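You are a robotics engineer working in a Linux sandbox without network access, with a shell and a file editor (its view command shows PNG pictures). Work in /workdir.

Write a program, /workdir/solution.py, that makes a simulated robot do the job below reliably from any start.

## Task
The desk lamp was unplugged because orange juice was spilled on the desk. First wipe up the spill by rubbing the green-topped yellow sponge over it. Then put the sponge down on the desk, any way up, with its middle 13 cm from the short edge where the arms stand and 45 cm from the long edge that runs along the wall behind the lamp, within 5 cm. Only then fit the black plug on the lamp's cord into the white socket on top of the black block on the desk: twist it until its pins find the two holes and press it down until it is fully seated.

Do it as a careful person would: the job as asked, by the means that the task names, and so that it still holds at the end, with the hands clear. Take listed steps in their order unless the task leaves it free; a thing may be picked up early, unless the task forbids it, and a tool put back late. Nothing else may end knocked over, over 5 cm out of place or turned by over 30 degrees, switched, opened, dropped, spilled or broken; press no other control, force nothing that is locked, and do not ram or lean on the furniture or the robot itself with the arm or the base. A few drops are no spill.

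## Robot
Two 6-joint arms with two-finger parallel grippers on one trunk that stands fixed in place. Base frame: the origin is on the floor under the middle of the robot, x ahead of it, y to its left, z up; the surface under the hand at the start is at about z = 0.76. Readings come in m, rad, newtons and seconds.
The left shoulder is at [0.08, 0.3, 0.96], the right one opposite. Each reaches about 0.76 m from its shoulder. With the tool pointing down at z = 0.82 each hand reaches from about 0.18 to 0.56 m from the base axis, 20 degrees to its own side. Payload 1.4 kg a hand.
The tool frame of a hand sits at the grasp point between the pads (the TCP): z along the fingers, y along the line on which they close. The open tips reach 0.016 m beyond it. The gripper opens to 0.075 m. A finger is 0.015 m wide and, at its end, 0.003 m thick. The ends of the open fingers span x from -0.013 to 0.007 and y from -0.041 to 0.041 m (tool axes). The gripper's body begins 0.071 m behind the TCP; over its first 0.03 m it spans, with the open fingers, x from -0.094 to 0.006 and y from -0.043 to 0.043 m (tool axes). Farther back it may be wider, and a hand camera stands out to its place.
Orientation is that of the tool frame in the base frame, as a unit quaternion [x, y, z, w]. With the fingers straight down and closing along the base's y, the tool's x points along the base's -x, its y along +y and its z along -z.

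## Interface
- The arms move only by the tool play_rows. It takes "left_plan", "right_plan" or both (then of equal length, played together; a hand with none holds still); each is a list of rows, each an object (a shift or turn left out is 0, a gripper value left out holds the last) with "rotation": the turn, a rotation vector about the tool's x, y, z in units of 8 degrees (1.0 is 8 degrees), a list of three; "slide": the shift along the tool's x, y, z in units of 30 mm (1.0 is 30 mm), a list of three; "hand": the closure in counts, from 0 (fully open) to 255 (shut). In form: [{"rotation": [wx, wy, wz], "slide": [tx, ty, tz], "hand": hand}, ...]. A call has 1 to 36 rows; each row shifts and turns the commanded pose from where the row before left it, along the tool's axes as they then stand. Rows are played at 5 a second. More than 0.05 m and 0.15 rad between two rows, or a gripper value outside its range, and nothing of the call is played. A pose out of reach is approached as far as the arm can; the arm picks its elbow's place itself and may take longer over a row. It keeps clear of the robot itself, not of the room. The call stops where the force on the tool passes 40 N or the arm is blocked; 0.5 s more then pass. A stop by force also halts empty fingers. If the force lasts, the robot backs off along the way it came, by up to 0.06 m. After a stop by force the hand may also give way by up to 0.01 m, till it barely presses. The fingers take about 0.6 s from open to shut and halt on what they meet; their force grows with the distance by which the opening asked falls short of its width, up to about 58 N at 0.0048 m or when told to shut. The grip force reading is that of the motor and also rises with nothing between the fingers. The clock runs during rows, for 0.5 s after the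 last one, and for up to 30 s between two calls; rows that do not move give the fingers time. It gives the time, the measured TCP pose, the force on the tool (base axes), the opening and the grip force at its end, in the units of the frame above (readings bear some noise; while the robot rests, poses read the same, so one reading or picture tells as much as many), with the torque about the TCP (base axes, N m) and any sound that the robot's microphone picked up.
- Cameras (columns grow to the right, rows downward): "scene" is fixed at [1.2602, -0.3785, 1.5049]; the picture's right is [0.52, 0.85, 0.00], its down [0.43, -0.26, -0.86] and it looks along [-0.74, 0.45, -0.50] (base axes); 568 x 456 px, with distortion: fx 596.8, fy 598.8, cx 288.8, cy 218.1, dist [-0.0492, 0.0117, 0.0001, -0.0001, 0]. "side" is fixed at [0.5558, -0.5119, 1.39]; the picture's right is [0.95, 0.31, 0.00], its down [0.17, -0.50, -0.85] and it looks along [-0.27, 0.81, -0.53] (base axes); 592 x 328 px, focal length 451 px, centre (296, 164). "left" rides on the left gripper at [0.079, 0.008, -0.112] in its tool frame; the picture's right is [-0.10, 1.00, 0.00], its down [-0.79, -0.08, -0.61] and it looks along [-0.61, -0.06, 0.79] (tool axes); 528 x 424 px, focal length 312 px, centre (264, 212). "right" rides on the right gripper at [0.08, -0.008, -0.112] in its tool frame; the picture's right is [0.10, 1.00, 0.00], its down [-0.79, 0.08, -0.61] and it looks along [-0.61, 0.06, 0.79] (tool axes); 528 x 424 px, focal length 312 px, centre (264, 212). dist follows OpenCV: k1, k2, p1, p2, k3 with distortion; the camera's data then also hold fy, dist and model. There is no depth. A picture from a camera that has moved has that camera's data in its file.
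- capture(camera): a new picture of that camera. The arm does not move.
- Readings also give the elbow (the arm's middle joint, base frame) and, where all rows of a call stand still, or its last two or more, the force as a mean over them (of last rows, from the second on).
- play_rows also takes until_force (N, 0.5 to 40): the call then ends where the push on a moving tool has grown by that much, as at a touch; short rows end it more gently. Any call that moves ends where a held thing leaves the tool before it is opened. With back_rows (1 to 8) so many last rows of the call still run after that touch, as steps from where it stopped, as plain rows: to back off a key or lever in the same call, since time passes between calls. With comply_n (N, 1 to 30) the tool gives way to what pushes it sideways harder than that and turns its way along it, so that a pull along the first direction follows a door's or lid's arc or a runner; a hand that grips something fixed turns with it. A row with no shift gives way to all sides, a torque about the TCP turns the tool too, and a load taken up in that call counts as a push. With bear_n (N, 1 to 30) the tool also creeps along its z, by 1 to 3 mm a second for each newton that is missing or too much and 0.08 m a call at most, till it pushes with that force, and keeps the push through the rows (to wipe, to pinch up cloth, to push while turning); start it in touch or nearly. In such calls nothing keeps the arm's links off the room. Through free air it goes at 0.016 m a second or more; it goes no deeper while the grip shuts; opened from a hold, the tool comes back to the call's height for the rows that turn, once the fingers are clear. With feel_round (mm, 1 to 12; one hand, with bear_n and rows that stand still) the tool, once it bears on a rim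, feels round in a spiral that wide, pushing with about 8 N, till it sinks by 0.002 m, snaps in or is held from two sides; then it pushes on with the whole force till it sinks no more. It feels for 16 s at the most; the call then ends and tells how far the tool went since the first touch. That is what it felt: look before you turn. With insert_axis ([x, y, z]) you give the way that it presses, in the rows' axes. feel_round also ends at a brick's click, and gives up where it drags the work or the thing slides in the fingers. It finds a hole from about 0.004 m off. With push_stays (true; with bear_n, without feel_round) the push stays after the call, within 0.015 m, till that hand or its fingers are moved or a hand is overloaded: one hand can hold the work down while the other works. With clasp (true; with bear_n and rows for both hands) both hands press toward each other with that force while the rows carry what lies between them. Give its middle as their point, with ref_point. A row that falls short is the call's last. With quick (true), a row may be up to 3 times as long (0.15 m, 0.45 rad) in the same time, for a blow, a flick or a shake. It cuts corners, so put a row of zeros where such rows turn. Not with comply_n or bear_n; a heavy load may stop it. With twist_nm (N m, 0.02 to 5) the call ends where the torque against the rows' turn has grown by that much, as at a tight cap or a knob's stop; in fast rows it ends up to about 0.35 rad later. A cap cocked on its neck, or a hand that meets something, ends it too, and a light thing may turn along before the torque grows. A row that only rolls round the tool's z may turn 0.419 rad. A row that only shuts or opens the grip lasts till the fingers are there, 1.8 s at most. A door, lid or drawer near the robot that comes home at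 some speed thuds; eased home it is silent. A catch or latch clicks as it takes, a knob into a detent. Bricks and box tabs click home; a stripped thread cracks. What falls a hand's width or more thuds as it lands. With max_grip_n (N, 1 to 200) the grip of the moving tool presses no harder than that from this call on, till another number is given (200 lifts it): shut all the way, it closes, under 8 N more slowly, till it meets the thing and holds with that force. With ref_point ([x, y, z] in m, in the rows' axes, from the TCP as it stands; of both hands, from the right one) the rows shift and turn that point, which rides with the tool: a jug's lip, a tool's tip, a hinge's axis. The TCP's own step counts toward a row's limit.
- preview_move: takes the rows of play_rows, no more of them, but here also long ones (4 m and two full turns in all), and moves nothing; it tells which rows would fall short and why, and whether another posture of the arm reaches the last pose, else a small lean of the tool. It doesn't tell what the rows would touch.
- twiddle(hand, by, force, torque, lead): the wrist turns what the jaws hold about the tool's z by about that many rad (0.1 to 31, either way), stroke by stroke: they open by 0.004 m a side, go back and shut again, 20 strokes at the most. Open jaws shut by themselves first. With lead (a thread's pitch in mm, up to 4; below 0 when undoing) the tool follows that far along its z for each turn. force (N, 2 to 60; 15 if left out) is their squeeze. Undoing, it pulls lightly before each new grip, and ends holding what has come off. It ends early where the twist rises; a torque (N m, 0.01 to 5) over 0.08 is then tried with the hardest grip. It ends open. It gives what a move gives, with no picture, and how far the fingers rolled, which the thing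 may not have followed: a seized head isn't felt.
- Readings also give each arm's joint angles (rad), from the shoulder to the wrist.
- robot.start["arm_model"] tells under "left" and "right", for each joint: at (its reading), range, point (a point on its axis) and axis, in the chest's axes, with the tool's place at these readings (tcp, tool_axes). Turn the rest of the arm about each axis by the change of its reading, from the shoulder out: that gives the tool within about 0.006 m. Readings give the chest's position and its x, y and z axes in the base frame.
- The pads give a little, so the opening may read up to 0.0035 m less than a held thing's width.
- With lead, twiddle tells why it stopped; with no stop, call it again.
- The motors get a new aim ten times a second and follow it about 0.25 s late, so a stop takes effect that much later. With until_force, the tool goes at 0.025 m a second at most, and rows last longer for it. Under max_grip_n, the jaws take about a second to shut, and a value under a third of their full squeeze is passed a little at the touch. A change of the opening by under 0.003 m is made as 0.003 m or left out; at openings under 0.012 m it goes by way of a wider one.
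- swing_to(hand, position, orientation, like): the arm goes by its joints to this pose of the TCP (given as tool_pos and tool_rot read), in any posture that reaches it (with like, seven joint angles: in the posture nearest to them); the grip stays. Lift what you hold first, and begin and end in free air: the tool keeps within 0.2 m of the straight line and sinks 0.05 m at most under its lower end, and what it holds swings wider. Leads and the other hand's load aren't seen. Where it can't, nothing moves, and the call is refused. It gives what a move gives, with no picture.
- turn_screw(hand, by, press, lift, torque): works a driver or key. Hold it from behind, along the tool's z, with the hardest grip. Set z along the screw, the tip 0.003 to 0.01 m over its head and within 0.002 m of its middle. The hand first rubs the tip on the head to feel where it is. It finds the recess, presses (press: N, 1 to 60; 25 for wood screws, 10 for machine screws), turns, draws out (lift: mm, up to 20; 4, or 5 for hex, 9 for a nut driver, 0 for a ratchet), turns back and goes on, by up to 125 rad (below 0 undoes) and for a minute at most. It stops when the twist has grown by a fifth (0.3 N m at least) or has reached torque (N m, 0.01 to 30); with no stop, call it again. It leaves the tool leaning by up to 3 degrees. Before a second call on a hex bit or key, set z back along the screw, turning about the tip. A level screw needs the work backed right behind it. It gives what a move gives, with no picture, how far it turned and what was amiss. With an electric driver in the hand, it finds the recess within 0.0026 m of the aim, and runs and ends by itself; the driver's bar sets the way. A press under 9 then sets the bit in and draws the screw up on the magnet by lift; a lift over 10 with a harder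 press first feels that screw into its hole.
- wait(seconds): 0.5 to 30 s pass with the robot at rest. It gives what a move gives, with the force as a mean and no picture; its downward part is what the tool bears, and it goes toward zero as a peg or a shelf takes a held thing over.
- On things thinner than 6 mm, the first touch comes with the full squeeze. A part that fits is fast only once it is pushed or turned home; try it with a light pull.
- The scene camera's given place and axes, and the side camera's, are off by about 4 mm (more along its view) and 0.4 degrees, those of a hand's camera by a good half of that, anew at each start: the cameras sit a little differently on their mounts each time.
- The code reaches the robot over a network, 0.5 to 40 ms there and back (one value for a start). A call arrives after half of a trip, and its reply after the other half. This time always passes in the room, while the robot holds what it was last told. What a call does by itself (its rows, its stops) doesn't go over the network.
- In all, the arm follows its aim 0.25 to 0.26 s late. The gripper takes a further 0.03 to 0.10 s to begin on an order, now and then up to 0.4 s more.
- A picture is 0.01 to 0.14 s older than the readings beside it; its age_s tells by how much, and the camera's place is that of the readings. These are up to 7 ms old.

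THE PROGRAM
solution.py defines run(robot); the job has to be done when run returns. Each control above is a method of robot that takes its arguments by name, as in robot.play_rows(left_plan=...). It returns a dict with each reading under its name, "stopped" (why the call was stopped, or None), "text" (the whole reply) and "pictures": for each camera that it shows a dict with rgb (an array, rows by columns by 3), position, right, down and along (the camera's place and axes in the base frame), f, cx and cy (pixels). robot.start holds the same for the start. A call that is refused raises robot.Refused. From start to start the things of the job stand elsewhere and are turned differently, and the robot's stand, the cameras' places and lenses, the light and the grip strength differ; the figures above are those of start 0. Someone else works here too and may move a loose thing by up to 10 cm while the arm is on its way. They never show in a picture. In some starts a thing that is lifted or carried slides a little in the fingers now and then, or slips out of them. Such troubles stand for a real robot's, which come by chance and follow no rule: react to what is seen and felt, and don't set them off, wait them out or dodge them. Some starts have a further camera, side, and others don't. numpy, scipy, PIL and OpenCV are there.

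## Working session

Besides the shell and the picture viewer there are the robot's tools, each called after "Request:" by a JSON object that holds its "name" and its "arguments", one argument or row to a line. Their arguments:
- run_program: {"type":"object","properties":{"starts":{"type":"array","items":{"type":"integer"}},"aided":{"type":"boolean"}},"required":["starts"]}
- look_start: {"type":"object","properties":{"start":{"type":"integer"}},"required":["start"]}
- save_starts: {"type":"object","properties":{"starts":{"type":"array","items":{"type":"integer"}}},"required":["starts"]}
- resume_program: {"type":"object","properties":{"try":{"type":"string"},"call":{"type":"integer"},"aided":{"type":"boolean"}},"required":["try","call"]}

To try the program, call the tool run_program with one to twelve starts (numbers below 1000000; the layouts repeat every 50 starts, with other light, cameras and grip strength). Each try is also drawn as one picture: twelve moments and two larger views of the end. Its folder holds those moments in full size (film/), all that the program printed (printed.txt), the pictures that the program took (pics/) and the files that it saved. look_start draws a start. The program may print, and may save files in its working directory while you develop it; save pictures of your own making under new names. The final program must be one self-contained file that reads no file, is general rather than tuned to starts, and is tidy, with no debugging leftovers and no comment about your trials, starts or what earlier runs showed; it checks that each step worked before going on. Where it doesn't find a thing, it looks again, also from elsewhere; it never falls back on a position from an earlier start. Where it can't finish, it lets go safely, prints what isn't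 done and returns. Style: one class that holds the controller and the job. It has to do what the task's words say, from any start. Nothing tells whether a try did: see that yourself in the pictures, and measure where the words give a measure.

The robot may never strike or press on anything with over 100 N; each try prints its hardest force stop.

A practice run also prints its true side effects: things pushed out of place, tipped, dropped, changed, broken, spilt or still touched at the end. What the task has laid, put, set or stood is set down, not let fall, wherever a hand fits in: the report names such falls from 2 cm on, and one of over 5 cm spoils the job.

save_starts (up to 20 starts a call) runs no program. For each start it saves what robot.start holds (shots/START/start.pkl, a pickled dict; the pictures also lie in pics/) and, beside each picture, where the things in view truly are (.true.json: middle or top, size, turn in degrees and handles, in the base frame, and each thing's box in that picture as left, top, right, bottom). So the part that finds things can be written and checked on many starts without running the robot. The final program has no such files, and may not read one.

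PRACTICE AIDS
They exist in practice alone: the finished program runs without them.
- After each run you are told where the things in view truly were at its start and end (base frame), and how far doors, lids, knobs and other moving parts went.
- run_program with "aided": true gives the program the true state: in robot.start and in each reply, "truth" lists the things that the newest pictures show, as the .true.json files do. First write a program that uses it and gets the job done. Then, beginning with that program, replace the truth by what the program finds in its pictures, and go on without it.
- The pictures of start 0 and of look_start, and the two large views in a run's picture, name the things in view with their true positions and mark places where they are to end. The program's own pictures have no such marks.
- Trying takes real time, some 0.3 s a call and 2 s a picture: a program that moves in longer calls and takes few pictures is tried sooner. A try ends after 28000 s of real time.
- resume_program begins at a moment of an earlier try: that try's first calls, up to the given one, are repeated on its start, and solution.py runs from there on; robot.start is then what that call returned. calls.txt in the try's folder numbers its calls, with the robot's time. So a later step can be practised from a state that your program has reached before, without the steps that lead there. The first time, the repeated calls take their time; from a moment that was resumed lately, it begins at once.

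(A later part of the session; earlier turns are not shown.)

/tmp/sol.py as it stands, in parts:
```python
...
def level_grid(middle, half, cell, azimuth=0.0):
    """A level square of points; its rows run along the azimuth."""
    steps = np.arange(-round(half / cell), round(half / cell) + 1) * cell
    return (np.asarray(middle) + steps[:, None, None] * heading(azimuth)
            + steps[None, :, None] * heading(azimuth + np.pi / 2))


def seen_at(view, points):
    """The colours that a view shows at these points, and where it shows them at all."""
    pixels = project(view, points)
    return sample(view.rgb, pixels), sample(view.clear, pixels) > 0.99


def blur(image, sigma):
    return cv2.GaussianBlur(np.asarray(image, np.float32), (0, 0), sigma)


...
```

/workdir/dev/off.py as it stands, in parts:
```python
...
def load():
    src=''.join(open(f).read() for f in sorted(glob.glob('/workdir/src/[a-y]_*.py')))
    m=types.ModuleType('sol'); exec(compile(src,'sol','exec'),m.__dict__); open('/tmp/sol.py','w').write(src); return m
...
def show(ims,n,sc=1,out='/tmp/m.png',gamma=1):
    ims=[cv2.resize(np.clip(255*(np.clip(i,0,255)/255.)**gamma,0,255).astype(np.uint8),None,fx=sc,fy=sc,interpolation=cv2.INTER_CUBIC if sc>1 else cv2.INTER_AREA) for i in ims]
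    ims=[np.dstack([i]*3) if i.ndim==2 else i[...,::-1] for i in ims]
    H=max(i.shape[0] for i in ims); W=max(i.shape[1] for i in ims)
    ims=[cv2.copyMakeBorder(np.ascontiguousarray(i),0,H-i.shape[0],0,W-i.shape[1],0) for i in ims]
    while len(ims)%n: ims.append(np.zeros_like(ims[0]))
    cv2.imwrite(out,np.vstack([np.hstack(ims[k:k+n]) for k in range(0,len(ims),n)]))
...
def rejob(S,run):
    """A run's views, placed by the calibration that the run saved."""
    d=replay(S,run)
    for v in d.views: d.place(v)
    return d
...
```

```bash
cd /workdir && cat src/e_plug.py
```

```text
# ------------------------------------------------------------------------ plug
# A plug's pose is the middle of its face and its axes: x through the pins, z toward the cord.

def behind_plug(points, eye, both_ways=False):
    """Whether the plug's body lies on the line of sight to points; all in the plug's frame."""
    depths = np.arange(-0.048, 0.049 if both_ways else 0.0, 0.002)
    probes = points[..., None, :] + depths[:, None] * unit(points - eye)[..., None, :]
    radius = np.interp(probes[..., 2], *PLUG_PROFILE[1:].T, left=0.0, right=0.0)
    return (np.hypot(probes[..., 0], probes[..., 1]) < radius).any(-1)


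def plug_contour(view, face, axes):
    """Points on the outline of the plug's body as a view shows it, and their outward normals."""
    eye = (view.p - face) @ axes
    edges = np.diff(PLUG_PROFILE, axis=0)
    facets = unit(edges[:, ::-1] * [-1, 1])
    around = heading(np.arange(48) * np.pi / 24 + azimuth_of(eye))
    rims = PLUG_PROFILE[1:-1, :1, None] * UP + PLUG_PROFILE[1:-1, 1:, None] * around
    slopes = facets[:, :1, None] * UP + facets[:, 1:, None] * around
    below, above = (slopes[:-1] * (rims - eye)).sum(-1), (slopes[1:] * (rims - eye)).sum(-1)
    on = below * above < 0
    on[3:, 1::2] = False
    points, normals = [rims[on]], [unit(slopes[:-1] * abs(above)[..., None] + slopes[1:] * abs(below)[..., None])[on]]
    s = np.arange(0.0015, 0.039, 0.0024)
    radius, facet = np.interp(s, *PLUG_PROFILE[1:].T), facets[np.searchsorted(PLUG_PROFILE[:, 0], s) - 1]
    cosine = (radius + facet[:, 0] / facet[:, 1] * (s - eye[2])) / max(np.hypot(*eye[:2]), 1e-6)
    for sign in (-1, 1):
        outward = heading(azimuth_of(eye) + sign * np.arccos(np.clip(cosine, -1, 1)))
        points.append((s[:, None] * UP + radius[:, None] * outward)[abs(cosine) < 1])
        normals.append((facet[:, :1] * UP + facet[:, 1:] * outward)[abs(cosine) < 1])
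    points, normals = np.vstack(points), np.vstack(normals)
    keep = ~behind_plug(points + 0.0008 * normals, eye, True)
    return face + points[keep] @ axes.T, normals[keep] @ axes.T


def glow(view):
    """A picture in which the plug is darker than the wood, its shadow and the socket's plate."""
    if not hasattr(view, "glow"):
        red, blue = view.rgb[..., 0], view.rgb[..., 2]
        view.glow = np.sqrt(blur(np.maximum(1.7 * red - 0.9 * blue, 0), 0.6) + 6)
    return view.glow


def rest_height(axes):
    """How high the face of a plug that rests on the desk in this attitude is above it."""
    up = axes[2]
    body = PLUG_PROFILE[:, 1] * np.hypot(up[0], up[1]) - PLUG_PROFILE[:, 0] * up[2]
    return max(body.max(), (PIN_LENGTH - PIN_RADIUS) * up[2] + PIN_RADIUS + PIN_OFFSET * abs(up[0]) * (up[2] < 0.95))


def plug_candidates(views, points, allowed, count):
    """Where on a level grid a dark thing of the plug's size may be, best first."""
    cell = np.linalg.norm(points[0, 1] - points[0, 0])
    best = np.full(allowed.shape, -1.0)
    for height in (0.018, 0.034):
        dark, weight = gather(views, points + height * UP, lambda rgb: (1 - woodiness(rgb)) * ramp(rgb[..., 1], 150, 110))
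        wood, _ = gather(views, points + height * UP, woodiness)
        best = np.maximum(best, mean_within(dark, weight, 0, 0.012 / cell, 0.3)
                          + 0.5 * mean_within(wood, weight, 0.03 / cell, 0.04 / cell, 0.5) - 0.5)
    return [(points[at] + 0.026 * UP, value) for at, value in peaks(np.where(allowed, best, -1.0), count, 10)]


def search_plug(views, guess, span, floor):
    """The likeliest poses in which the plug rests at this height near a guess."""
    shifts = level_grid(np.zeros(3), span, 0.003).reshape(-1, 3)
    attitudes = [(0.0, 0.0)] + [(tilt, azimuth) for tilt in np.radians([12, 30, 48, 62, 76, 90, 104])
                                for azimuth in np.arange(0, 2 * np.pi, np.pi / (4 if tilt < 0.3 else 10))]
    found = []
    for tilt, azimuth in attitudes:
        axes = rot(UP * azimuth) @ rot([tilt, 0.0, 0.0])
        face = np.r_[(guess - PLUG_MIDDLE * axes[:, 2])[:2], floor + rest_height(axes)]
        score = np.zeros(len(shifts))
        for view in views:
            points, normals = (part[::2] for part in plug_contour(view, face, axes))
            moved = (project(view, face + shifts) - project(view, face))[:, None]
            inner, outer = project(view, points - 0.0025 * normals) + moved, project(view, points + 0.0025 * normals) + moved
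            rise = np.clip(sample(glow(view), outer) - sample(glow(view), inner), -3.0, 4.0)
            rise = np.maximum(rise, -0.6 * rise * lit_before_dark(view, inner, outer))
            score += ((rise - 3.0 * sample(wood_of(view), inner)) * sample(view.clear, outer)).mean(1)
        found.append(Record(score=score.max(), face=face + shifts[score.argmax()], axes=axes, swell=0.0))
    return sorted(found, key=lambda plug: -plug.score)[:5]


def wood_of(view):
    if not hasattr(view, "wood"):
        view.wood = woodiness(blur(view.rgb, 0.6))
    return view.wood


def lit_before_dark(view, inner, outer):
    """Whether a part of the plug catches the light and has something darker behind it."""
    return ramp(sample(glow(view), inner) - sample(glow(view), outer), 0.3, 1.0) * (1 - sample(wood_of(view), inner))


def pin_contour(view, face, axes):
    """Points on the outlines of the pins as a view shows them, and their outward normals."""
    eye = (view.p - face) @ axes
    ends = np.array([[sign * PIN_OFFSET, 0.0, PIN_RADIUS - PIN_LENGTH] for sign in (-1, 1)])[:, None]
    across = unit(np.cross(UP, ends - eye))
    angles = np.radians(np.r_[[-90] * 6, -60:61:20, [90] * 6])[:, None]
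    rises = np.r_[np.linspace(0.014, 0, 6), np.zeros(7), np.linspace(0, 0.014, 6)][:, None]
    normals = (np.sin(angles) * across + np.cos(angles) * unit(np.cross(across, ends - eye))).reshape(-1, 3)
    points = (ends + rises * UP).reshape(-1, 3) + PIN_RADIUS * normals
    keep = ~behind_plug(points + 0.0012 * UP, eye, True)
    return face + points[keep] @ axes.T, normals[keep] @ axes.T


def edge_offsets(view, points, normals, reach, shiny=False):
    """How far outward the picture's edge lies from each point of an outline, and how clear it is."""
    step = 0.0002
    offsets = np.arange(-round(reach / step) - 4, round(reach / step) + 5) * step
    pixels = project(view, points[:, None] + offsets[:, None] * normals[:, None])
    width = np.linalg.norm(points[0] - view.p) / view.focal[0]
    level = np.sqrt(sample(view.rgb, pixels) @ PIN_CONTRASTS + 30) if shiny else sample(glow(view), pixels)
    rise = gaussian_filter1d(level, (0.8 if shiny else 0.6) * width / step, axis=1, order=1) * width / step
    if shiny:
        rise = np.linalg.norm(rise, axis=-1)
    else:
        rise = np.maximum(rise, -0.7 * rise * lit_before_dark(view, pixels[:, 0], pixels[:, -1])[:, None])
    at = (np.minimum(rise, 1.5 + 0.2 * (rise - 1.5)) * np.exp(-0.5 * (offsets / reach) ** 2))[:, 4:-4].argmax(1) + 4
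    each = np.arange(len(points))
    for _ in range(3):
        at = np.clip(at + np.sign(rise[each, at + 1] - rise[each, at - 1]).astype(int), 1, len(offsets) - 2)
    clear = ramp(rise[each, at], 0.15, 0.6) * (sample(view.clear, pixels).min(1) > 0.5) * (abs(offsets[at]) <= reach)
    return offsets[at], clear


def fit_plug(views, start, spread, reaches=(0.004, 0.003, 0.002, 0.0015, 0.0012), play=0.0, expected=None, pins=False):
    """Draw the plug's outline onto the pictures' edges.

    The spread tells how far its middle, its attitude and the swell of its outline may be from what
    is expected; the play, how far each view may be off on its own.
    """
    expected = expected or start
    spread = np.r_[spread, [max(play, 1e-6)] * 3 * len(views)]
    middle, axes, swell, shifts = middle_of(start), start.axes, start.swell, np.zeros((len(views), 3))
    for reach in reaches:
        rows, offsets, weights = [], [], []
        for (k, view), shiny in product(enumerate(views), (False, True)[:1 + (pins and reach < 0.0025)]):
            face = middle - PLUG_MIDDLE * axes[:, 2] + shifts[k]
            points, normals = (pin_contour if shiny else plug_contour)(view, face, axes)
            if len(points):
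                offset, clear = edge_offsets(view, points + (not shiny) * swell * normals, normals, reach, shiny)
                row = np.zeros((len(points), len(spread)))
                row[:, :3] = row[:, 7 + 3 * k:10 + 3 * k] = normals
                row[:, 3:6], row[:, 6] = np.cross(points - middle, normals), not shiny
                rows.append(row), offsets.append(offset), weights.append(clear)
        rows, offsets, weights = np.vstack(rows), np.concatenate(offsets), np.concatenate(weights)
        off = np.r_[middle - middle_of(expected), rotvec(axes @ expected.axes.T), swell - expected.swell, shifts.ravel()]
        change = np.zeros(len(spread))
        for _ in range(4):
            trust = weights / (1 + ((offsets - rows @ change) / (0.35 * reach)) ** 2) ** 2 / 0.0006 ** 2
            change = np.linalg.solve(rows.T * trust @ rows + np.diag(spread ** -2.0), rows.T * trust @ offsets - off / spread ** 2)
        middle, axes, swell = middle + change[:3], rot(change[3:6]) @ axes, swell + change[6]
        shifts = shifts + change[7:].reshape(-1, 3)
    face, misses = middle - PLUG_MIDDLE * axes[:, 2], offsets - rows @ change
    return Record(face=face, axes=axes, swell=swell, faces=face + shifts, match=(weights * (abs(misses) < 0.0007)).mean(),
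                  score=(weights * np.exp(-0.5 * (misses / 0.0003) ** 2)).sum() - 0.5 * (((off + change) / spread) ** 2).sum())


def middle_of(plug):
    return plug.face + PLUG_MIDDLE * plug.axes[:, 2]


def tips_of(plug):
    return plug.face - PIN_LENGTH * plug.axes[:, 2]


def moved_plug(plug, shift, turn=(0.0, 0.0, 0.0)):
    """The plug, shifted and turned about its middle."""
    middle, spin = middle_of(plug), rot(turn)
    moved = {name: middle + shift + (getattr(plug, name) - middle) @ spin.T for name in ("face", "cord") if hasattr(plug, name)}
    return Record(**{**vars(plug), **moved, "axes": spin @ plug.axes})


def fit_held_plug(views, hold, rolls):
    """The plug's pose in the tool's frame, where it may have slid and turned between the pads."""
    views = [Record(**{**vars(view), "p": (view.p - view.tool[0]) @ view.tool[1], "axes": view.tool[1].T @ view.axes})
             for view in views]
    spread = [0.003, 0.002, 0.003, 0.15, 0.15, 0.15, 0.0002]
    starts = [moved_plug(hold, [x, 0.0, z], [0.0, tilt, 0.0])
              for x, z, tilt in product((0.0, -0.007, 0.007), (0.0, -0.007, 0.007), (0.0, -0.3, 0.3))]
    body = max((fit_plug(views, start, spread, expected=hold) for start in starts), key=lambda fit: fit.score)
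    fits = []
    for roll in rolls:
        start, expected = (moved_plug(plug, 0.0, roll * plug.axes[:, 2]) for plug in (body, hold))
        fits.append(fit_plug(views, start, spread, (0.002, 0.0015, 0.001, 0.001), expected=expected, pins=True))
    return max(zip(fits, rolls), key=lambda pair: pair[0].score - min(15.0 * abs(pair[1]), 7.0))[0]


def mask_plug(view, face, axes):
    """Mark the part of a picture that the plug covers."""
    covered = np.zeros(view.clear.shape, np.uint8)
    pins = pin_contour(view, face, axes)[0]
    sides = (pins - face) @ axes[:, 0] > 0
    for outline in (plug_contour(view, face, axes)[0], pins[sides], pins[~sides]):
        if len(outline):
            cv2.fillConvexPoly(covered, cv2.convexHull(np.rint(project(view, outline)).astype(np.int32)), 1)
    return Record(**{**vars(view), "clear": view.clear * (1 - cv2.dilate(covered, np.ones((7, 7), np.uint8)))})


def pin_evidence(view, face, axes, rolls):
    """For each roll of the plug about its axis: the sum of the edge strength along its pins, and how much of them shows."""
    eye = (view.p - face) @ axes
    middles = (PIN_OFFSET * heading(np.stack([rolls, rolls + np.pi], 1))[:, :, None]
               - np.linspace(0.002, PIN_LENGTH - 0.002, 11)[:, None] * UP)
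    across = unit(np.cross(UP, middles - eye))
    pixels = project(view, face + (middles[..., None, :] + PIN_RADIUS * np.array([-1.6, -0.45, 0.45, 1.6])[:, None]
                                   * across[..., None, :]) @ axes.T)
    level = np.sqrt(sample(view.rgb, pixels) + 6)
    sides = np.linalg.norm(level[..., [0, 3], :] - level[..., [1, 2], :], axis=-1)
    shown = ~behind_plug(middles + 0.0015 * UP, eye, True) & (sample(view.clear, pixels).min(-1) > 0.5)
    return (np.minimum(sides.min(-1) + 0.3 * sides.max(-1), 4.0) * shown).sum((1, 2)), shown.sum((1, 2))


def roll_plug(views, plug, favour):
    """Turn a fitted plug about its axis to where the pictures show its pins; favour rates the pins' directions."""
    rolls = np.radians(np.arange(0, 180, 2))
    total, shown = np.sum([pin_evidence(view, face, plug.axes, rolls) for view, face in zip(views, plug.faces)], 0)
    score = gaussian_filter1d(total / (shown + 10), 1.5, mode="wrap") + favour(heading(rolls) @ plug.axes.T)
    best = rolls[score.argmax()]
    plug.axes, plug.rolls = plug.axes @ rot(UP * best), np.roll(score, -score.argmax())
    plug.sure = score.max() - score[abs(wrap(rolls - best, np.pi)) > 0.45].max()
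    return plug


def cord_evidence(view, points, ways):
    """How much a view shows of a dark grey cord that passes these points in these directions."""
    across = unit(np.cross(ways, points - view.p))
    pixels = project(view, points + np.array([-0.005, -0.0014, 0.0014, 0.005])[:, None, None, None] * across)
    level = np.sqrt(sample(view.rgb, pixels) * 170 / max(np.percentile(view.rgb[::8, ::8, 0], 85), 60) + 6)
    sides = np.minimum(np.linalg.norm(level[[0, 3]] - level[[1, 2]], axis=-1), 3.0)
    inner = level[1:3].mean(0)
    unlike = np.maximum(sample(wood_of(view), pixels[1:3]).mean(0), ramp(inner.max(-1) + 1.5 * np.ptp(inner, axis=-1), 10.0, 14.0))
    return (0.7 * sides.min(0) + 0.3 * sides.max(0) - 0.7 - 3.0 * unlike) * sample(view.clear, pixels).min(0)


def trace_cord(views, plug, onward):
    """Follow the first stretch of the cord from the plug's back, as points; in the end it runs onward and down."""
    step, turns = 0.007, np.arange(8) * np.pi / 4
    bends = np.vstack([[0.0, 0.0]] + [size * heading(turns + 2 * size)[:, :2] for size in (0.17, 0.4, 0.7)])
    paths = (plug.face + (PLUG_PROFILE[-1, 0] + 0.003) * plug.axes[:, 2])[None, None]
    ways, scores = plug.axes[None, :, 2], np.zeros(1)
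    for count in range(18):
        first = unit(np.cross(ways, [0.36, 0.48, 0.8]))
        ways = unit(ways[:, None] + bends[:, :1] * first[:, None] + bends[:, 1:] * np.cross(ways, first)[:, None])
        ends = paths[:, None, -1] + step * ways
        scores = (scores[:, None] - (2.0 + 0.3 * count + 30.0 * (count < 2)) * (bends ** 2).sum(1) - 20.0 * (ends[..., 2] < DESK_Z)
                  + 0.4 * (count > 2) * np.minimum(ways @ onward, 0.0) - 1.5 * (count > 5) * np.maximum(ways[..., 2], 0)
                  + sum(cord_evidence(view, ends + face - plug.face, ways) for view, face in zip(views, plug.faces)))
        order = np.argsort(-scores.ravel())
        order = order[np.sort(np.unique(np.rint(ends.reshape(-1, 3)[order] / 0.0015), axis=0, return_index=True)[1])[:800]]
        paths = np.concatenate([paths[order // len(bends)], ends.reshape(-1, 1, 3)[order]], 1)
        ways, scores = ways.reshape(-1, 3)[order], scores.ravel()[order]
    return paths[0, :15]


def measure_gap(view, socket, azimuth):
    """The plug that a view shows upright on the socket, with the gap under its face; None if there is none."""
    axes = rot(UP * azimuth)
    seen = track_socket(mask_plug(mask_plug(view, socket, axes), socket + PIN_LENGTH * UP, axes), socket, azimuth)
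    starts = [Record(face=(seen.middle if seen else socket) + gap * UP, axes=axes, swell=-0.0003) for gap in np.arange(0, 0.021, 0.004)]
    plug = max((fit_plug([view], start, [0.0005, 0.0005, 0.01, 0.03, 0.03, 0.01, 0.0002]) for start in starts), key=lambda fit: fit.score)
    plug.gap = plug.face[2] - starts[0].face[2]
    return plug if plug.match > 0.3 else None


def plug_grasps(neck_leans, ring_leans, step):
    """Tool poses in the plug's frame that take it by the neck or by the wide ring, from all round."""
    turn, lean, neck = np.array([(turn, lean, neck) for neck, leans in ((1, neck_leans), (0, ring_leans))
                                 for lean in leans for turn in range(0, 360, step)], float).T
    turn, lean, neck = np.radians(turn), np.radians(lean), neck > 0
    axes = leaning(turn, lean)
    height = np.where(neck, 0.0215 + 0.01 * np.cos(lean) + 0.008 * np.sin(lean), 0.008)
    return Record(p=height[:, None] * UP - axes @ PINCH_POINT, axes=axes, lean=lean, neck=neck, deep=neck & (lean < 1.28),
                  width=np.where(neck, 0.024, 0.036), opening=np.where(neck, 0.042, 0.052))


def as_grasps(hold, grasp):
    """A measured hold as a list of one grasp."""
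    return pick(Record(**{**vars(grasp), "p": -hold.face @ hold.axes, "axes": hold.axes.T}), np.newaxis)


def all_round(grasp):
    """A list of one grasp, turned about the plug's axis in even steps."""
    turns = np.array([rot(UP * turn) for turn in np.radians(range(0, 360, 5))])
    grasps = pick(grasp, np.zeros(len(turns), int))
    grasps.p, grasps.axes = turns @ grasp.p[0], turns @ grasp.axes[0]
    return grasps


def pick(record, index):
    return Record(**{name: np.asarray(values)[index] for name, values in vars(record).items()})


def tool_at(face, axes, grasp):
    """Where the tool is when it holds a plug that has this pose."""
    return face + grasp.p @ axes.T, axes @ grasp.axes


def cord_trouble(plug, grasps):
    """How badly each grasp upsets the plug by its cord: open fingers that run into it are worse than closing ones."""
    p, axes = tool_at(plug.face, plug.axes, grasps)
    x, y, z = np.moveaxis((plug.cord - p[..., None, :]) @ axes, -1, 0)
    depth = np.minimum(0.006 - x, 0.695 * (x + 0.004) - 0.719 * (z - 0.016)) + 0.003
    outside = abs(y) - grasps.opening[:, None] / 2
    pushed = np.where(abs(outside - 0.0035) < 0.0085, depth, 0.0) / 0.018
    pinched = np.where(outside < 0, np.minimum(depth, np.maximum(abs(y) - 0.009, -0.065 - z)), 0.0) / 0.05
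    return np.clip(pushed.max(-1), 0.0, 1.0) + np.clip(pinched.max(-1), 0.0, 0.3)


def with_slack_cord(plug, azimuth):
    """The plug with a cord that bends off toward an azimuth."""
    bend = np.minimum(np.arange(12) * 0.27, 1.8)[:, None]
    steps = 0.007 * (np.cos(bend) * plug.axes[:, 2] + np.sin(bend) * heading(azimuth))
    return Record(**{**vars(plug), "cord": plug.face + PLUG_PROFILE[-1, 0] * plug.axes[:, 2] + steps.cumsum(0)})


def stood_up(plug):
    axis = plug.axes[:, 2]
    return moved_plug(plug, 0.0, unit(np.cross(axis, UP)) * np.arccos(min(axis[2], 1.0)))


def put_plug(plug, spot, turn):
    """The plug, turned about the vertical, as it touches the desk at a spot."""
    shift = np.r_[(spot - middle_of(plug))[:2], DESK_Z + rest_height(plug.axes) - plug.face[2]]
    return moved_plug(plug, shift, turn * UP)
```

```bash
cd /workdir && cat dev/devtools.py && cat dev/rep.py && cat /tmp/t82.py && cat dev/spill.py && ls runs | tail -40 | tr '\n' ' '
```

```text
import pickle, time
np.set_printoptions(precision=1,suppress=True,linewidth=200,floatmode='fixed')
class Tap:
    """Records every reply, for offline replay."""
    def __init__(s,robot): s.robot=robot; s.start=robot.start; s.Refused=robot.Refused; s.log=[]; s.truth=robot.start.get('truth')
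    def __getattr__(s,name):
        def call(**k):
            r=getattr(s.robot,name)(**k); s.log.append((name,k,r)); s.truth=r.get('truth') or s.truth
            if r.get('stopped') or 'out of reach' in r['text'] or 'heard' in r['text']:
                s.say('  !',(r.get('stopped') or '')[:70],[l[:60] for l in r['text'].split('\n') if 'reach' in l or 'heard' in l])
            return r
        return call
    def say(s,*a):
        open('trace.txt','a').write('%3d '%len(s.log)+' '.join(str(x) for x in a)+'\n')
class Dev(LampJob):
    def __init__(s,robot): super().__init__(Tap(robot)); s.say=s.robot.say
    def show(s,tag='',what='lamp plug'):
        r=s.state; k=s.side; p,R=s.pose(); t=s.thing(what)
        s.say(tag,'p',p*1000,'az %.0f lean %.0f'%(np.degrees(azimuth_of(R[:,1]))-90,np.degrees(np.arccos(-R[2,2]))),'F',r[k+'_wrist_force'],'w',r[k+'_grip_width'],t and (t['centre'],t.get('yaw'),t.get('tilt')))
    def thing(s,n):
        for t in s.robot.truth or []:
            if t['name']==n: return t
    def note(s,**k): s.robot.log.append(('note',k,s.state))
    def save(s): pickle.dump((s.robot.start,s.robot.log,dict(joint_error=s.joint_error,camera_error=s.camera_error,socket=s.socket,desk_azimuth=s.desk_azimuth,corner=s.corner,bulky=s.bulky,sponge=s.sponge)),open('log.pkl','wb'))
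def prep(d):
    V=list(d.first_views.values()); sp=sponge_candidates(V)[0][0]
    C=[c for c,_ in socket_candidates(V) if np.linalg.norm(c-sp)<0.45]
    d.choose_arm(C[0]); d.find_socket(C); d.find_sponge(sp); d.find_corner(); d.map_desk()
def resumed(robot,run,upto):
    """Dev only: a job object with the calibration and commanded poses of an earlier run."""
    start,log,cal=pickle.load(open('/workdir/runs/%s/log.pkl'%run,'rb'))
    now=robot.start
    class R:
        def __init__(s): s.start=start; s.Refused=robot.Refused
        def __getattr__(s,n): return getattr(robot,n)
    d=Dev(R()); vars(d).update(cal); d.notes=[]; n=0
    d.side=min(SIDES,key=lambda side:np.linalg.norm(d.socket-d.shoulder(side)))
    for name,k,r in log:
        if name=='note': d.notes.append(k); continue
        n+=1
        if n>upto: break
        if name=='play_rows':
            d.state=r
            for side in SIDES:
                p,A=d.aim[side]
                for row in k.get(side+'_plan',[]):
                    p,A=p+A@np.array(row['slide'])*0.03,A@rot(np.array(row['rotation'])*np.radians(8))
                d.aim[side]=(p,A)
                if side+'_plan' in k and (r['stopped'] or 'out of reach' in r['text']): d.aim[side]=d.read_pose(side)
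    d.robot.truth=now.get('truth')
    return d
import sys,glob,re
# rep.py RUN [starts...] : compact traces
run=sys.argv[1]; want=sys.argv[2:]
for r in sorted(glob.glob(f'/workdir/runs/{run}_start*'),key=lambda r:int(r.split('start')[1])):
    n=r.split('start')[1]; L=open(r+'/trace.txt').read().split('\n') if glob.glob(r+'/trace.txt') else []
    if n in want:
        print('==',n); print('\n'.join(re.sub(r'\s+',' ',l).replace(', None','').replace('[ ','[')[:175] for l in L))
    elif not want:
        out=[]
        for l in L:
            w=l.split()
            if len(w)<2: continue
            k=w[1]
            if k=='!': out.append('snap' if 'snap' in l else 'thud' if 'thud' in l else '!reach' if 'reach' in l else '!blocked' if 'blocked' in l else '!force' if 'force' in l else '!'+l[-50:])
            elif k=='juice': out.append('J'+w[2])
            elif k=='wiped': out.append('W' if w[2]=='True' else 'wipe-lost')
            elif k=='plug': out.append('P(t%s m%s)'%(re.search(r'tilt (\S+)',l)[1],re.search(r'match (\S+)',l)[1]))
            elif k=='take': out.append('take(%s%s %s)'%('' if w[2]=='True' else 'ring',w[3],w[5]))
            elif k=='sight': out.append('s(%s%s)'%(','.join('%.0f'%float(x) for x in re.search(r'off \[(.*?)\]',l)[1].split()),' slip' if 'slip 1' in l else ''))
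            elif k=='regrip': out.append('RG'+w[2][0])
            elif k=='attitude': out.append('a'+w[2])
            elif k=='press': out.append('p'+w[2])
            elif k=='gap': out.append('gap'+w[2])
            elif k=='shift': out.append('shift'+w[2])
            elif k=='took' and w[2]=='sponge': out.append('S')
            elif k in('MISSED','LOST','laid','put','PIVOT'): out.append(k)
        print(n,':',' '.join(out),'| calls',L[-2].split()[0] if len(L)>1 else '')
import sys; sys.path.insert(0,'/workdir/dev')
from off import *
import re
S=load(); ims=[]
for run in sys.argv[1:]:
    d=rejob(S,run); J=[l for l in open(f'/workdir/runs/{run}/trace.txt') if ' juice ' in l]
    c=np.array(re.search(r'\[(.*)\]',J[0])[1].split(),float)/1000; at=int(J[-1].split()[0])
    V=[v for v in d.views if v.call<=at][-2:]; pts=S.level_grid(c,0.13,0.002,d.desk_azimuth); fine=S.level_grid(c,0.07,0.0008,d.desk_azimuth)
    t,_=S.juice_map(V,pts,None); t=cv2.resize(t[30:-30,30:-30],fine.shape[:2])
    ims+=[S.seen_at(v,fine)[0] for v in V]+[np.dstack([t/0.1*255]*3)]; cv2.putText(ims[-1],run[-2:]+' %.3f'%t.max(),(2,12),0,0.45,(255,255,0),1)
show(ims,9)
import cv2,glob,sys,numpy as np
# spill.py GLOB : the place of the spill, first and last film frame
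ims=[]
for r in sorted(sum([glob.glob('/workdir/runs/%s'%g) for g in sys.argv[1:]],[])):
    F=sorted(glob.glob(r+'/film/*'))
    if len(F)<12: continue
    a,b=cv2.imread(F[0]).astype(np.float32),cv2.imread(F[-1]).astype(np.float32)
    m=((a[...,2]>150)&(a[...,1]/(a[...,2]+1)>0.55)&(a[...,1]/(a[...,2]+1)<0.76)&(a[...,0]/(a[...,2]+1)<0.42)&(a[...,2]-b[...,2]>15)&(b[...,2]>70)).astype(np.uint8)
    s=cv2.GaussianBlur(m.astype(np.float32),(0,0),9)-cv2.GaussianBlur(m.astype(np.float32),(0,0),22)
    y,x=np.unravel_index(s.argmax(),s.shape)
    c=lambda i:cv2.resize(cv2.getRectSubPix(i,(70,56),(float(x),float(y))),None,fx=1.9,fy=1.9,interpolation=cv2.INTER_CUBIC)
    im=np.clip(np.hstack([c(a),c(b)]),0,255).astype(np.uint8); cv2.putText(im,r.split('/')[-1].replace('_start',' '),(2,12),0,0.42,(255,255,255),1); ims.append(im)
while len(ims)%6: ims.append(ims[0]*0)
cv2.imwrite('/tmp/m.png',np.vstack([np.hstack(ims[k:k+6]) for k in range(0,len(ims),6)]))
041_start14 041_start15 041_start17 041_start19 041_start20 041_start21 041_start23 041_start3 041_start6 041_start9 042_start3 043_start3 044_start24 044_start25 044_start26 044_start27 044_start28 044_start33 044_start34 044_start35 044_start36 044_start38 044_start41 044_start42 045_start11 045_start22 045_start31 045_start43 045_start7 045_start8 046_start11 046_start16 046_start22 046_start44 046_start45 046_start47 046_start48 046_start49 046_start7 046_start8 
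```

```bash
cd /workdir && cat shots/0/pics/*scene.true.json | head -c 3500; echo; cat runs/046_start44/trace.txt | cut -c1-220
```

```text
{"time_s": 0.0, "things": [{"name": "sponge", "centre": [0.393, 0.258, 0.776], "corners": [[0.416, 0.307, 0.763], [0.357, 0.298, 0.777], [0.37, 0.209, 0.789], [0.429, 0.218, 0.763]], "top_z": 0.792, "box": [303, 240, 353, 278]}, {"name": "desk", "centre": [1.185, -0.18, 0.38], "size": [1.87, 1.26, 0.76], "yaw": 0.0, "tilt": 0, "foot_top_z": [0.0, 0.76], "box": [-13, 215, 590, 458]}, {"name": "lamp plug", "centre": [0.614, 0.177, 0.789], "size": [0.036, 0.036, 0.059], "yaw": 6.0, "tilt": 4, "foot_top_z": [0.759, 0.82], "box": [352, 309, 372, 337]}, {"name": "desk socket", "centre": [0.58, 0.38, 0.794], "size": [0.084, 0.084, 0.022], "yaw": 0.0, "tilt": 0, "foot_top_z": [0.783, 0.805], "box": [402, 257, 461, 294]}, {"name": "coin", "centre": [0.48, -0.185, 0.761], "size": [0.024, 0.024, 0.002], "yaw": 150.0, "tilt": 0, "foot_top_z": [0.76, 0.762], "box": [141, 359, 156, 370]}, {"name": "magnifying glass", "centre": [0.4, -0.26, 0.769], "size": [0.19, 0.083, 0.018], "yaw": 12.0, "tilt": 0, "foot_top_z": [0.76, 0.778], "handles": [[0.353, -0.27, 0.769]], "box": [64, 321, 132, 386]}, {"name": "coin", "centre": [0.515, -0.14, 0.761], "size": [0.024, 0.024, 0.002], "yaw": 50.0, "tilt": 0, "foot_top_z": [0.76, 0.762], "box": [173, 362, 187, 373]}, {"name": "coin", "centre": [0.565, -0.125, 0.761], "size": [0.024, 0.024, 0.002], "yaw": 100.0, "tilt": 0, "foot_top_z": [0.76, 0.762], "box": [193, 376, 208, 388]}, {"name": "coin", "centre": [0.55, -0.18, 0.761], "size": [0.024, 0.024, 0.002], "yaw": 0.0, "tilt": 0, "foot_top_z": [0.76, 0.762], "box": [159, 383, 174, 395]}]}
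 20 sponge [322.8 274.1 775.5] 84 ([0.336, 0.276, 0.776], None, None)
 39 plug [567.1 231.7 777.4] tilt 2 pins 134 match 0.80 sure 0.56 n4 ([0.577, 0.234, 0.789], -45.0, 3)
 48 juice 45.0 cm2 [335.6 169.9 760.0]
 56 took sponge p [319.8 271.6 784.2] az 82 lean 25 F [-0.3, 0.0, 1.0] w 0.0414 ([0.335, 0.276, 0.776], None, None)
 64 wiped True p [303.8 161.6 779.2] az -41 lean 18 F [2.3, 8.1, 14.1] w 0.0315 ([0.322, 0.166, 0.776], None, None)
 68 put goal [322.1  -4.6 775.5] p [320.7  -0.5 787.8] az -49 lean 25 F [-1.2, 2.1, 3.6] w 0.0317 ([0.339, 0.0, 0.777], None, None)
 76 sponge [326.9  -5.8 775.5] 129 ([0.339, 0.0, 0.776], None, None)
 84 juice 0.0 cm2 
 98 plug [566.9 231.7 777.5] tilt 3 pins 135 match 0.83 sure 0.85 n4 ([0.577, 0.234, 0.789], -45.0, 3)
 98 take True 50 merit 1.00/c0.0
111 took p [560.2 231.8 816.1] az -30 lean 51 F [-2.4, 0.8, 1.4] w 0.0241 ([0.577, 0.234, 0.79], -45.0, 2)
116 inspect [ 0.4  0.2 -0.3] [ 0.2 -0.6  0.0] 0.70
117 attitude 0.99 tilt 0
117 attitude 0.99 tilt 0
124 sight off [-0.1 -0.1 10.2] slip 0 track [-1.9  1.1  0.9] p [516.4 377.5 870.1] az 15 lean 50 F [0.0, -1.7, -0.3] w 0.0241 ([0.533, 0.379, 0.844], -1.0, 1)
133 sight off [ -3.2  -1.8 -12.2] slip 0 track [-2.6 -1.5  0.5] p [514.1 376.0 847.7] az 15 lean 49 F [-3.3, -0.9, 2.1] w 0.0241 ([0.53, 0.38, 0.822], 0.0, 1)
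134   press 19 [-1.1, 1.3, 14.7]
135   !  ['heard: snap']
135   press 23 [-1.4, 1.7, 19.0]
137   !  ['left hand out of reach, approached as far as the arm can: ro']
149 gap 0.7 match 0.76 p [421.0 368.3 857.7] az -0 lean 60 F [0.2, -1.1, 2.0] w 0.0751 ([0.531, 0.38, 0.816], 0.0, 2)
```

```bash
cd /workdir && cat dev/off.py && ls -la runs/046_start*/log.pkl runs/044_start*/log.pkl | awk '{print $5,$9}' && python3 /tmp/t82.py 046_start44 046_start45 046_start47 046_start48 046_start49 046_start7 046_start8 046_start11 046_start16 046_start22 044_start24 044_start25
```

```text
"""Offline helpers: build the class from src and wrap a fake robot."""
import pickle, glob, json, types, numpy as np, cv2, sys
def load():
    src=''.join(open(f).read() for f in sorted(glob.glob('/workdir/src/[a-y]_*.py')))
    m=types.ModuleType('sol'); exec(compile(src,'sol','exec'),m.__dict__); open('/tmp/sol.py','w').write(src); return m
class Fake:
    class Refused(Exception): pass
    def __init__(s,start): s.start=pickle.load(open(f'/workdir/shots/{start}/start.pkl','rb')) if isinstance(start,int) else start
def truth(s):
    T={}
    for c in ('scene','side','left','right'):
        try: t=json.load(open(f'/workdir/shots/{s}/pics/000_{c}.true.json'))['things']
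        except OSError: continue
        for x in t: T.setdefault(x['name'],x)
    return T
def replay(S,run,side=None,upto=None):
    """A job object with the hand views of a run (no calibration yet)."""
    start,log,*cal=pickle.load(open(f'/workdir/runs/{run}/log.pkl','rb'))
    f=Fake(start); d=S.LampJob(f); d.log=log; vars(d).update(cal[0] if cal else {})
    for i,(name,k,r) in enumerate(log[:upto]):
        if name=='capture' and k['camera'] in ('left','right'):
            d.side=k['camera']; f.capture=lambda camera,r=r:r; v=d.look(); v.truth={t['name']:t for t in r.get('truth',[])}; v.call=i+1
        elif name=='note': d.notes=getattr(d,'notes',[])+[(len(d.views),k)]
        elif name!='capture': d.state=r
    return d
def show(ims,n,sc=1,out='/tmp/m.png',gamma=1):
    ims=[cv2.resize(np.clip(255*(np.clip(i,0,255)/255.)**gamma,0,255).astype(np.uint8),None,fx=sc,fy=sc,interpolation=cv2.INTER_CUBIC if sc>1 else cv2.INTER_AREA) for i in ims]
    ims=[np.dstack([i]*3) if i.ndim==2 else i[...,::-1] for i in ims]
    H=max(i.shape[0] for i in ims); W=max(i.shape[1] for i in ims)
    ims=[cv2.copyMakeBorder(np.ascontiguousarray(i),0,H-i.shape[0],0,W-i.shape[1],0) for i in ims]
    while len(ims)%n: ims.append(np.zeros_like(ims[0]))
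    cv2.imwrite(out,np.vstack([np.hstack(ims[k:k+n]) for k in range(0,len(ims),n)]))
RUNS=['021_start%d'%s for s in (0,1,2,4,7,8,9,10,12,13,18,20)]+['022_start%d'%s for s in (29,30,31,32,36,40,43,45)]
def job(S,run,marks=range(2,7)):
    """Replayed and calibrated job (calibration cached)."""
    import os
    d=replay(S,run)
    d.n=int(run.split('start')[1]); d.T={}
    for v in d.views:
        for k,t in v.truth.items(): d.T.setdefault(k,t)
    f=f'/tmp/cal_{run}.pkl'
    if not os.path.exists(f):
        sock=np.array(d.T['desk socket']['centre']); sock[2]=S.SOCKET_Z; d.socket=sock; d.desk_azimuth=np.radians(d.T['desk socket']['yaw'])
        for i in marks:
            if d.mark_socket(d.views[i],d.socket,0.06): d.calibrate()
        pickle.dump((d.joint_error,d.camera_error,d.socket,d.desk_azimuth),open(f,'wb'))
    d.joint_error,d.camera_error,d.socket,d.desk_azimuth=pickle.load(open(f,'rb'))
    for v in d.views: d.place(v)
    return d
def true_plug(S,t,off=0):
    """Truth as (face, axes); the sign of a lying plug's tilt follows from the pins' direction table."""
    yaw,tilt=np.radians(t['yaw']),np.radians(t['tilt']); return np.array(t['centre'])+off,yaw,tilt
def draw_plug(S,v,face,axes,n=150,half=0.05,pins=True):
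    c=face+0.01*axes[:,2]; x=S.project(v,c); r=half*v.focal[0]/np.linalg.norm(c-v.p)
    im=255*(S.sample(v.rgb,x-np.stack(np.meshgrid(np.linspace(-r,r,n),np.linspace(-r,r,n)),-1)).clip(0,255)/255)**0.7
    P=S.plug_contour(v,face,axes)[0]
    Q=np.array([face+axes@[k*S.PIN_OFFSET,0,-z] for k in (-1,1) for z in (0.008,0.013,0.019)])
    for pts,col in ((P,(0,255,0)),(Q,(0,160,255))):
        for u in np.rint(((x-S.project(v,pts))/r+1)/2*(n-1)).astype(int):
            if 0<=u.min() and u.max()<n-1: im[u[1]:u[1]+1+(pts is Q),u[0]:u[0]+1+(pts is Q)]=col
    return im
def rejob(S,run):
    """A run's views, placed by the calibration that the run saved."""
    d=replay(S,run)
    for v in d.views: d.place(v)
    return d
def fit_views(S,d,views,guess):
    fits=[S.fit_plug(views,st,[0.01]*3+[0.3]*3+[0.0004],play=0.0012) for st in S.search_plug(views,np.array(guess),0.015,S.DESK_Z)]
    plug=max(fits,key=lambda f:f.match); S.roll_plug(views,plug,lambda pins:-abs(pins[:,2])); plug.cord=S.trace_cord(views,plug,d.desk_axes()[0]); return plug
def dots(S,v,pts,col=(0,255,0)):
    im=(255*(v.rgb.clip(0,255)/255)**0.7)
    for u in np.rint(S.project(v,pts)).astype(int): cv2.circle(im,(int(u[0]),int(u[1])),1,col,-1)
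    return im[::-1,::-1]
31121986 runs/044_start24/log.pkl
29020112 runs/044_start25/log.pkl
29029316 runs/044_start26/log.pkl
29027119 runs/044_start27/log.pkl
28973990 runs/044_start28/log.pkl
28316737 runs/044_start33/log.pkl
27648260 runs/044_start34/log.pkl
27648066 runs/044_start35/log.pkl
29030907 runs/044_start36/log.pkl
29029214 runs/044_start38/log.pkl
26954022 runs/044_start41/log.pkl
40106163 runs/044_start42/log.pkl
29648533 runs/046_start11/log.pkl
40821822 runs/046_start16/log.pkl
129606969 runs/046_start22/log.pkl
27662435 runs/046_start44/log.pkl
27625096 runs/046_start45/log.pkl
38138980 runs/046_start47/log.pkl
26964085 runs/046_start48/log.pkl
28329624 runs/046_start49/log.pkl
38093383 runs/046_start7/log.pkl
39213943 runs/046_start8/log.pkl
```

View /tmp/m.png

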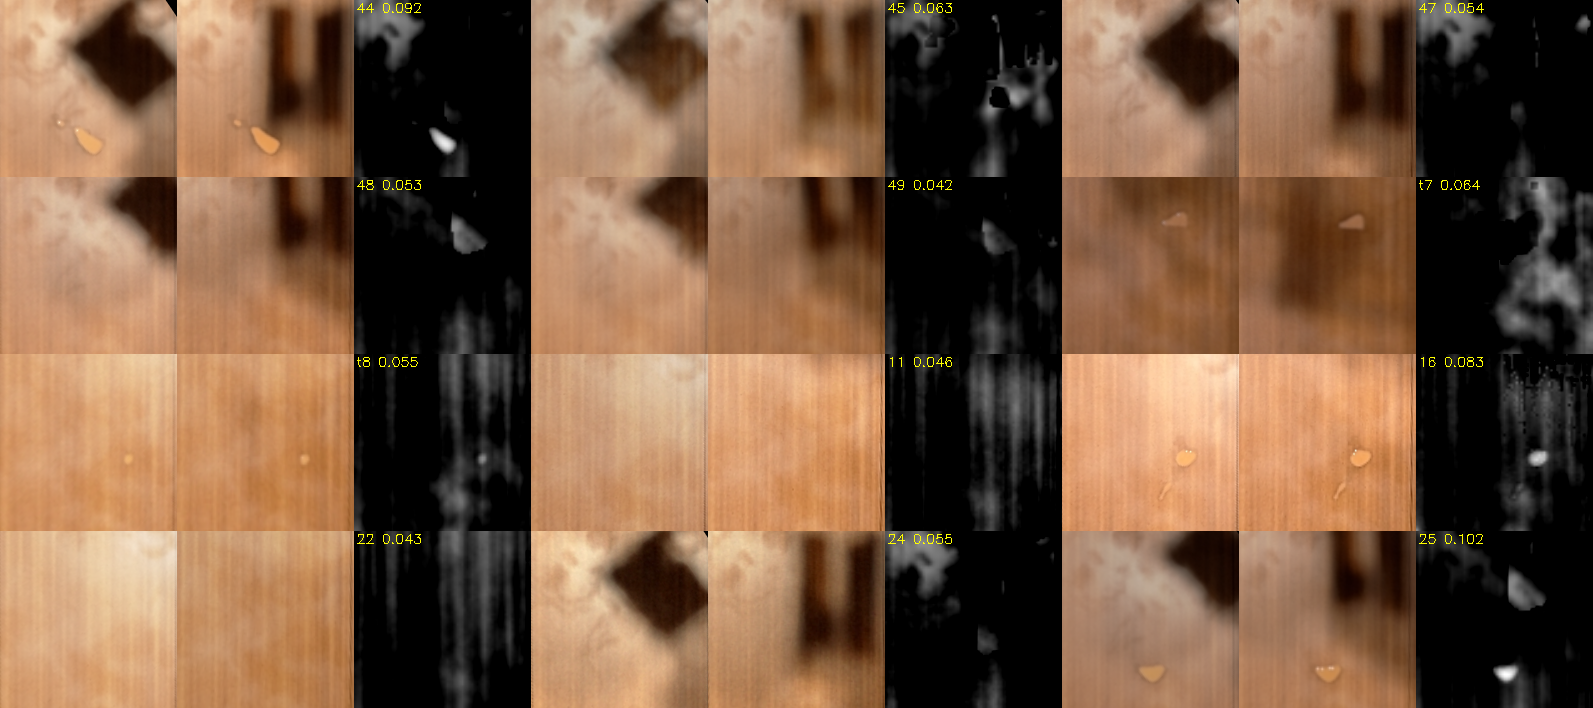

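```bash
cd /workdir && cat > /tmp/t83.py <<'E'
import sys; sys.path.insert(0,'/workdir/dev')
from off import *
import re,os
S=load(); D={}
for r in sorted(glob.glob('/workdir/runs/04[1-6]_start*')):
    run=r.split('/')[-1]
    if not os.path.exists(r+'/log.pkl'): continue
    J=[l for l in open(f'{r}/trace.txt') if ' juice ' in l]
    if len(J)<2: continue
    d=rejob(S,run)
    c=np.array(re.search(r'\[(.*)\]',J[0])[1].split(),float)/1000; at=int(J[1].split()[0]); a0=int(J[0].split()[0])
    pts=S.level_grid(c,0.09,0.002,d.desk_azimuth)
    D[run]=([S.seen_at(v,pts) for v in [v for v in d.views if v.call<=at][-2:]],[S.seen_at(v,pts) for v in [v for v in d.views if v.call<=a0][-2:]])
pickle.dump(D,open('/tmp/drops.pkl','wb')); print(len(D))
E
python3 /tmp/t83.py
cat > /tmp/t84.py <<'E'
import sys; sys.path.insert(0,'/workdir/dev')
from off import *
from scipy.ndimage import median_filter
S=load(); D=pickle.load(open('/tmp/drops.pkl','rb')); ims=[]
for run,(V,V0) in D.items():
    M=[]
    for rgb,seen in V:
        L=S.blur(np.log(rgb+10)@np.array([0.0,1.0,-0.55],np.float32),0.7)
        m=L-median_filter(L,(25,1)); M.append(cv2.dilate(m*cv2.erode(seen.astype(np.uint8),np.ones((5,5))),np.ones((2,2))))
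    m=np.min(M,0); m=cv2.morphologyEx(m,cv2.MORPH_OPEN,np.ones((3,3))); m[:8]=m[-8:]=0; m[:,:8]=m[:,-8:]=0
    ims+=[V0[0][0],V[1][0],np.dstack([m/0.06*255]*3)]; cv2.putText(ims[-1],run[-2:]+' %.3f'%m.max(),(2,10),0,0.35,(255,255,0),1)
show(ims,15,1.15)
E
python3 /tmp/t84.py
```

```text
39
```

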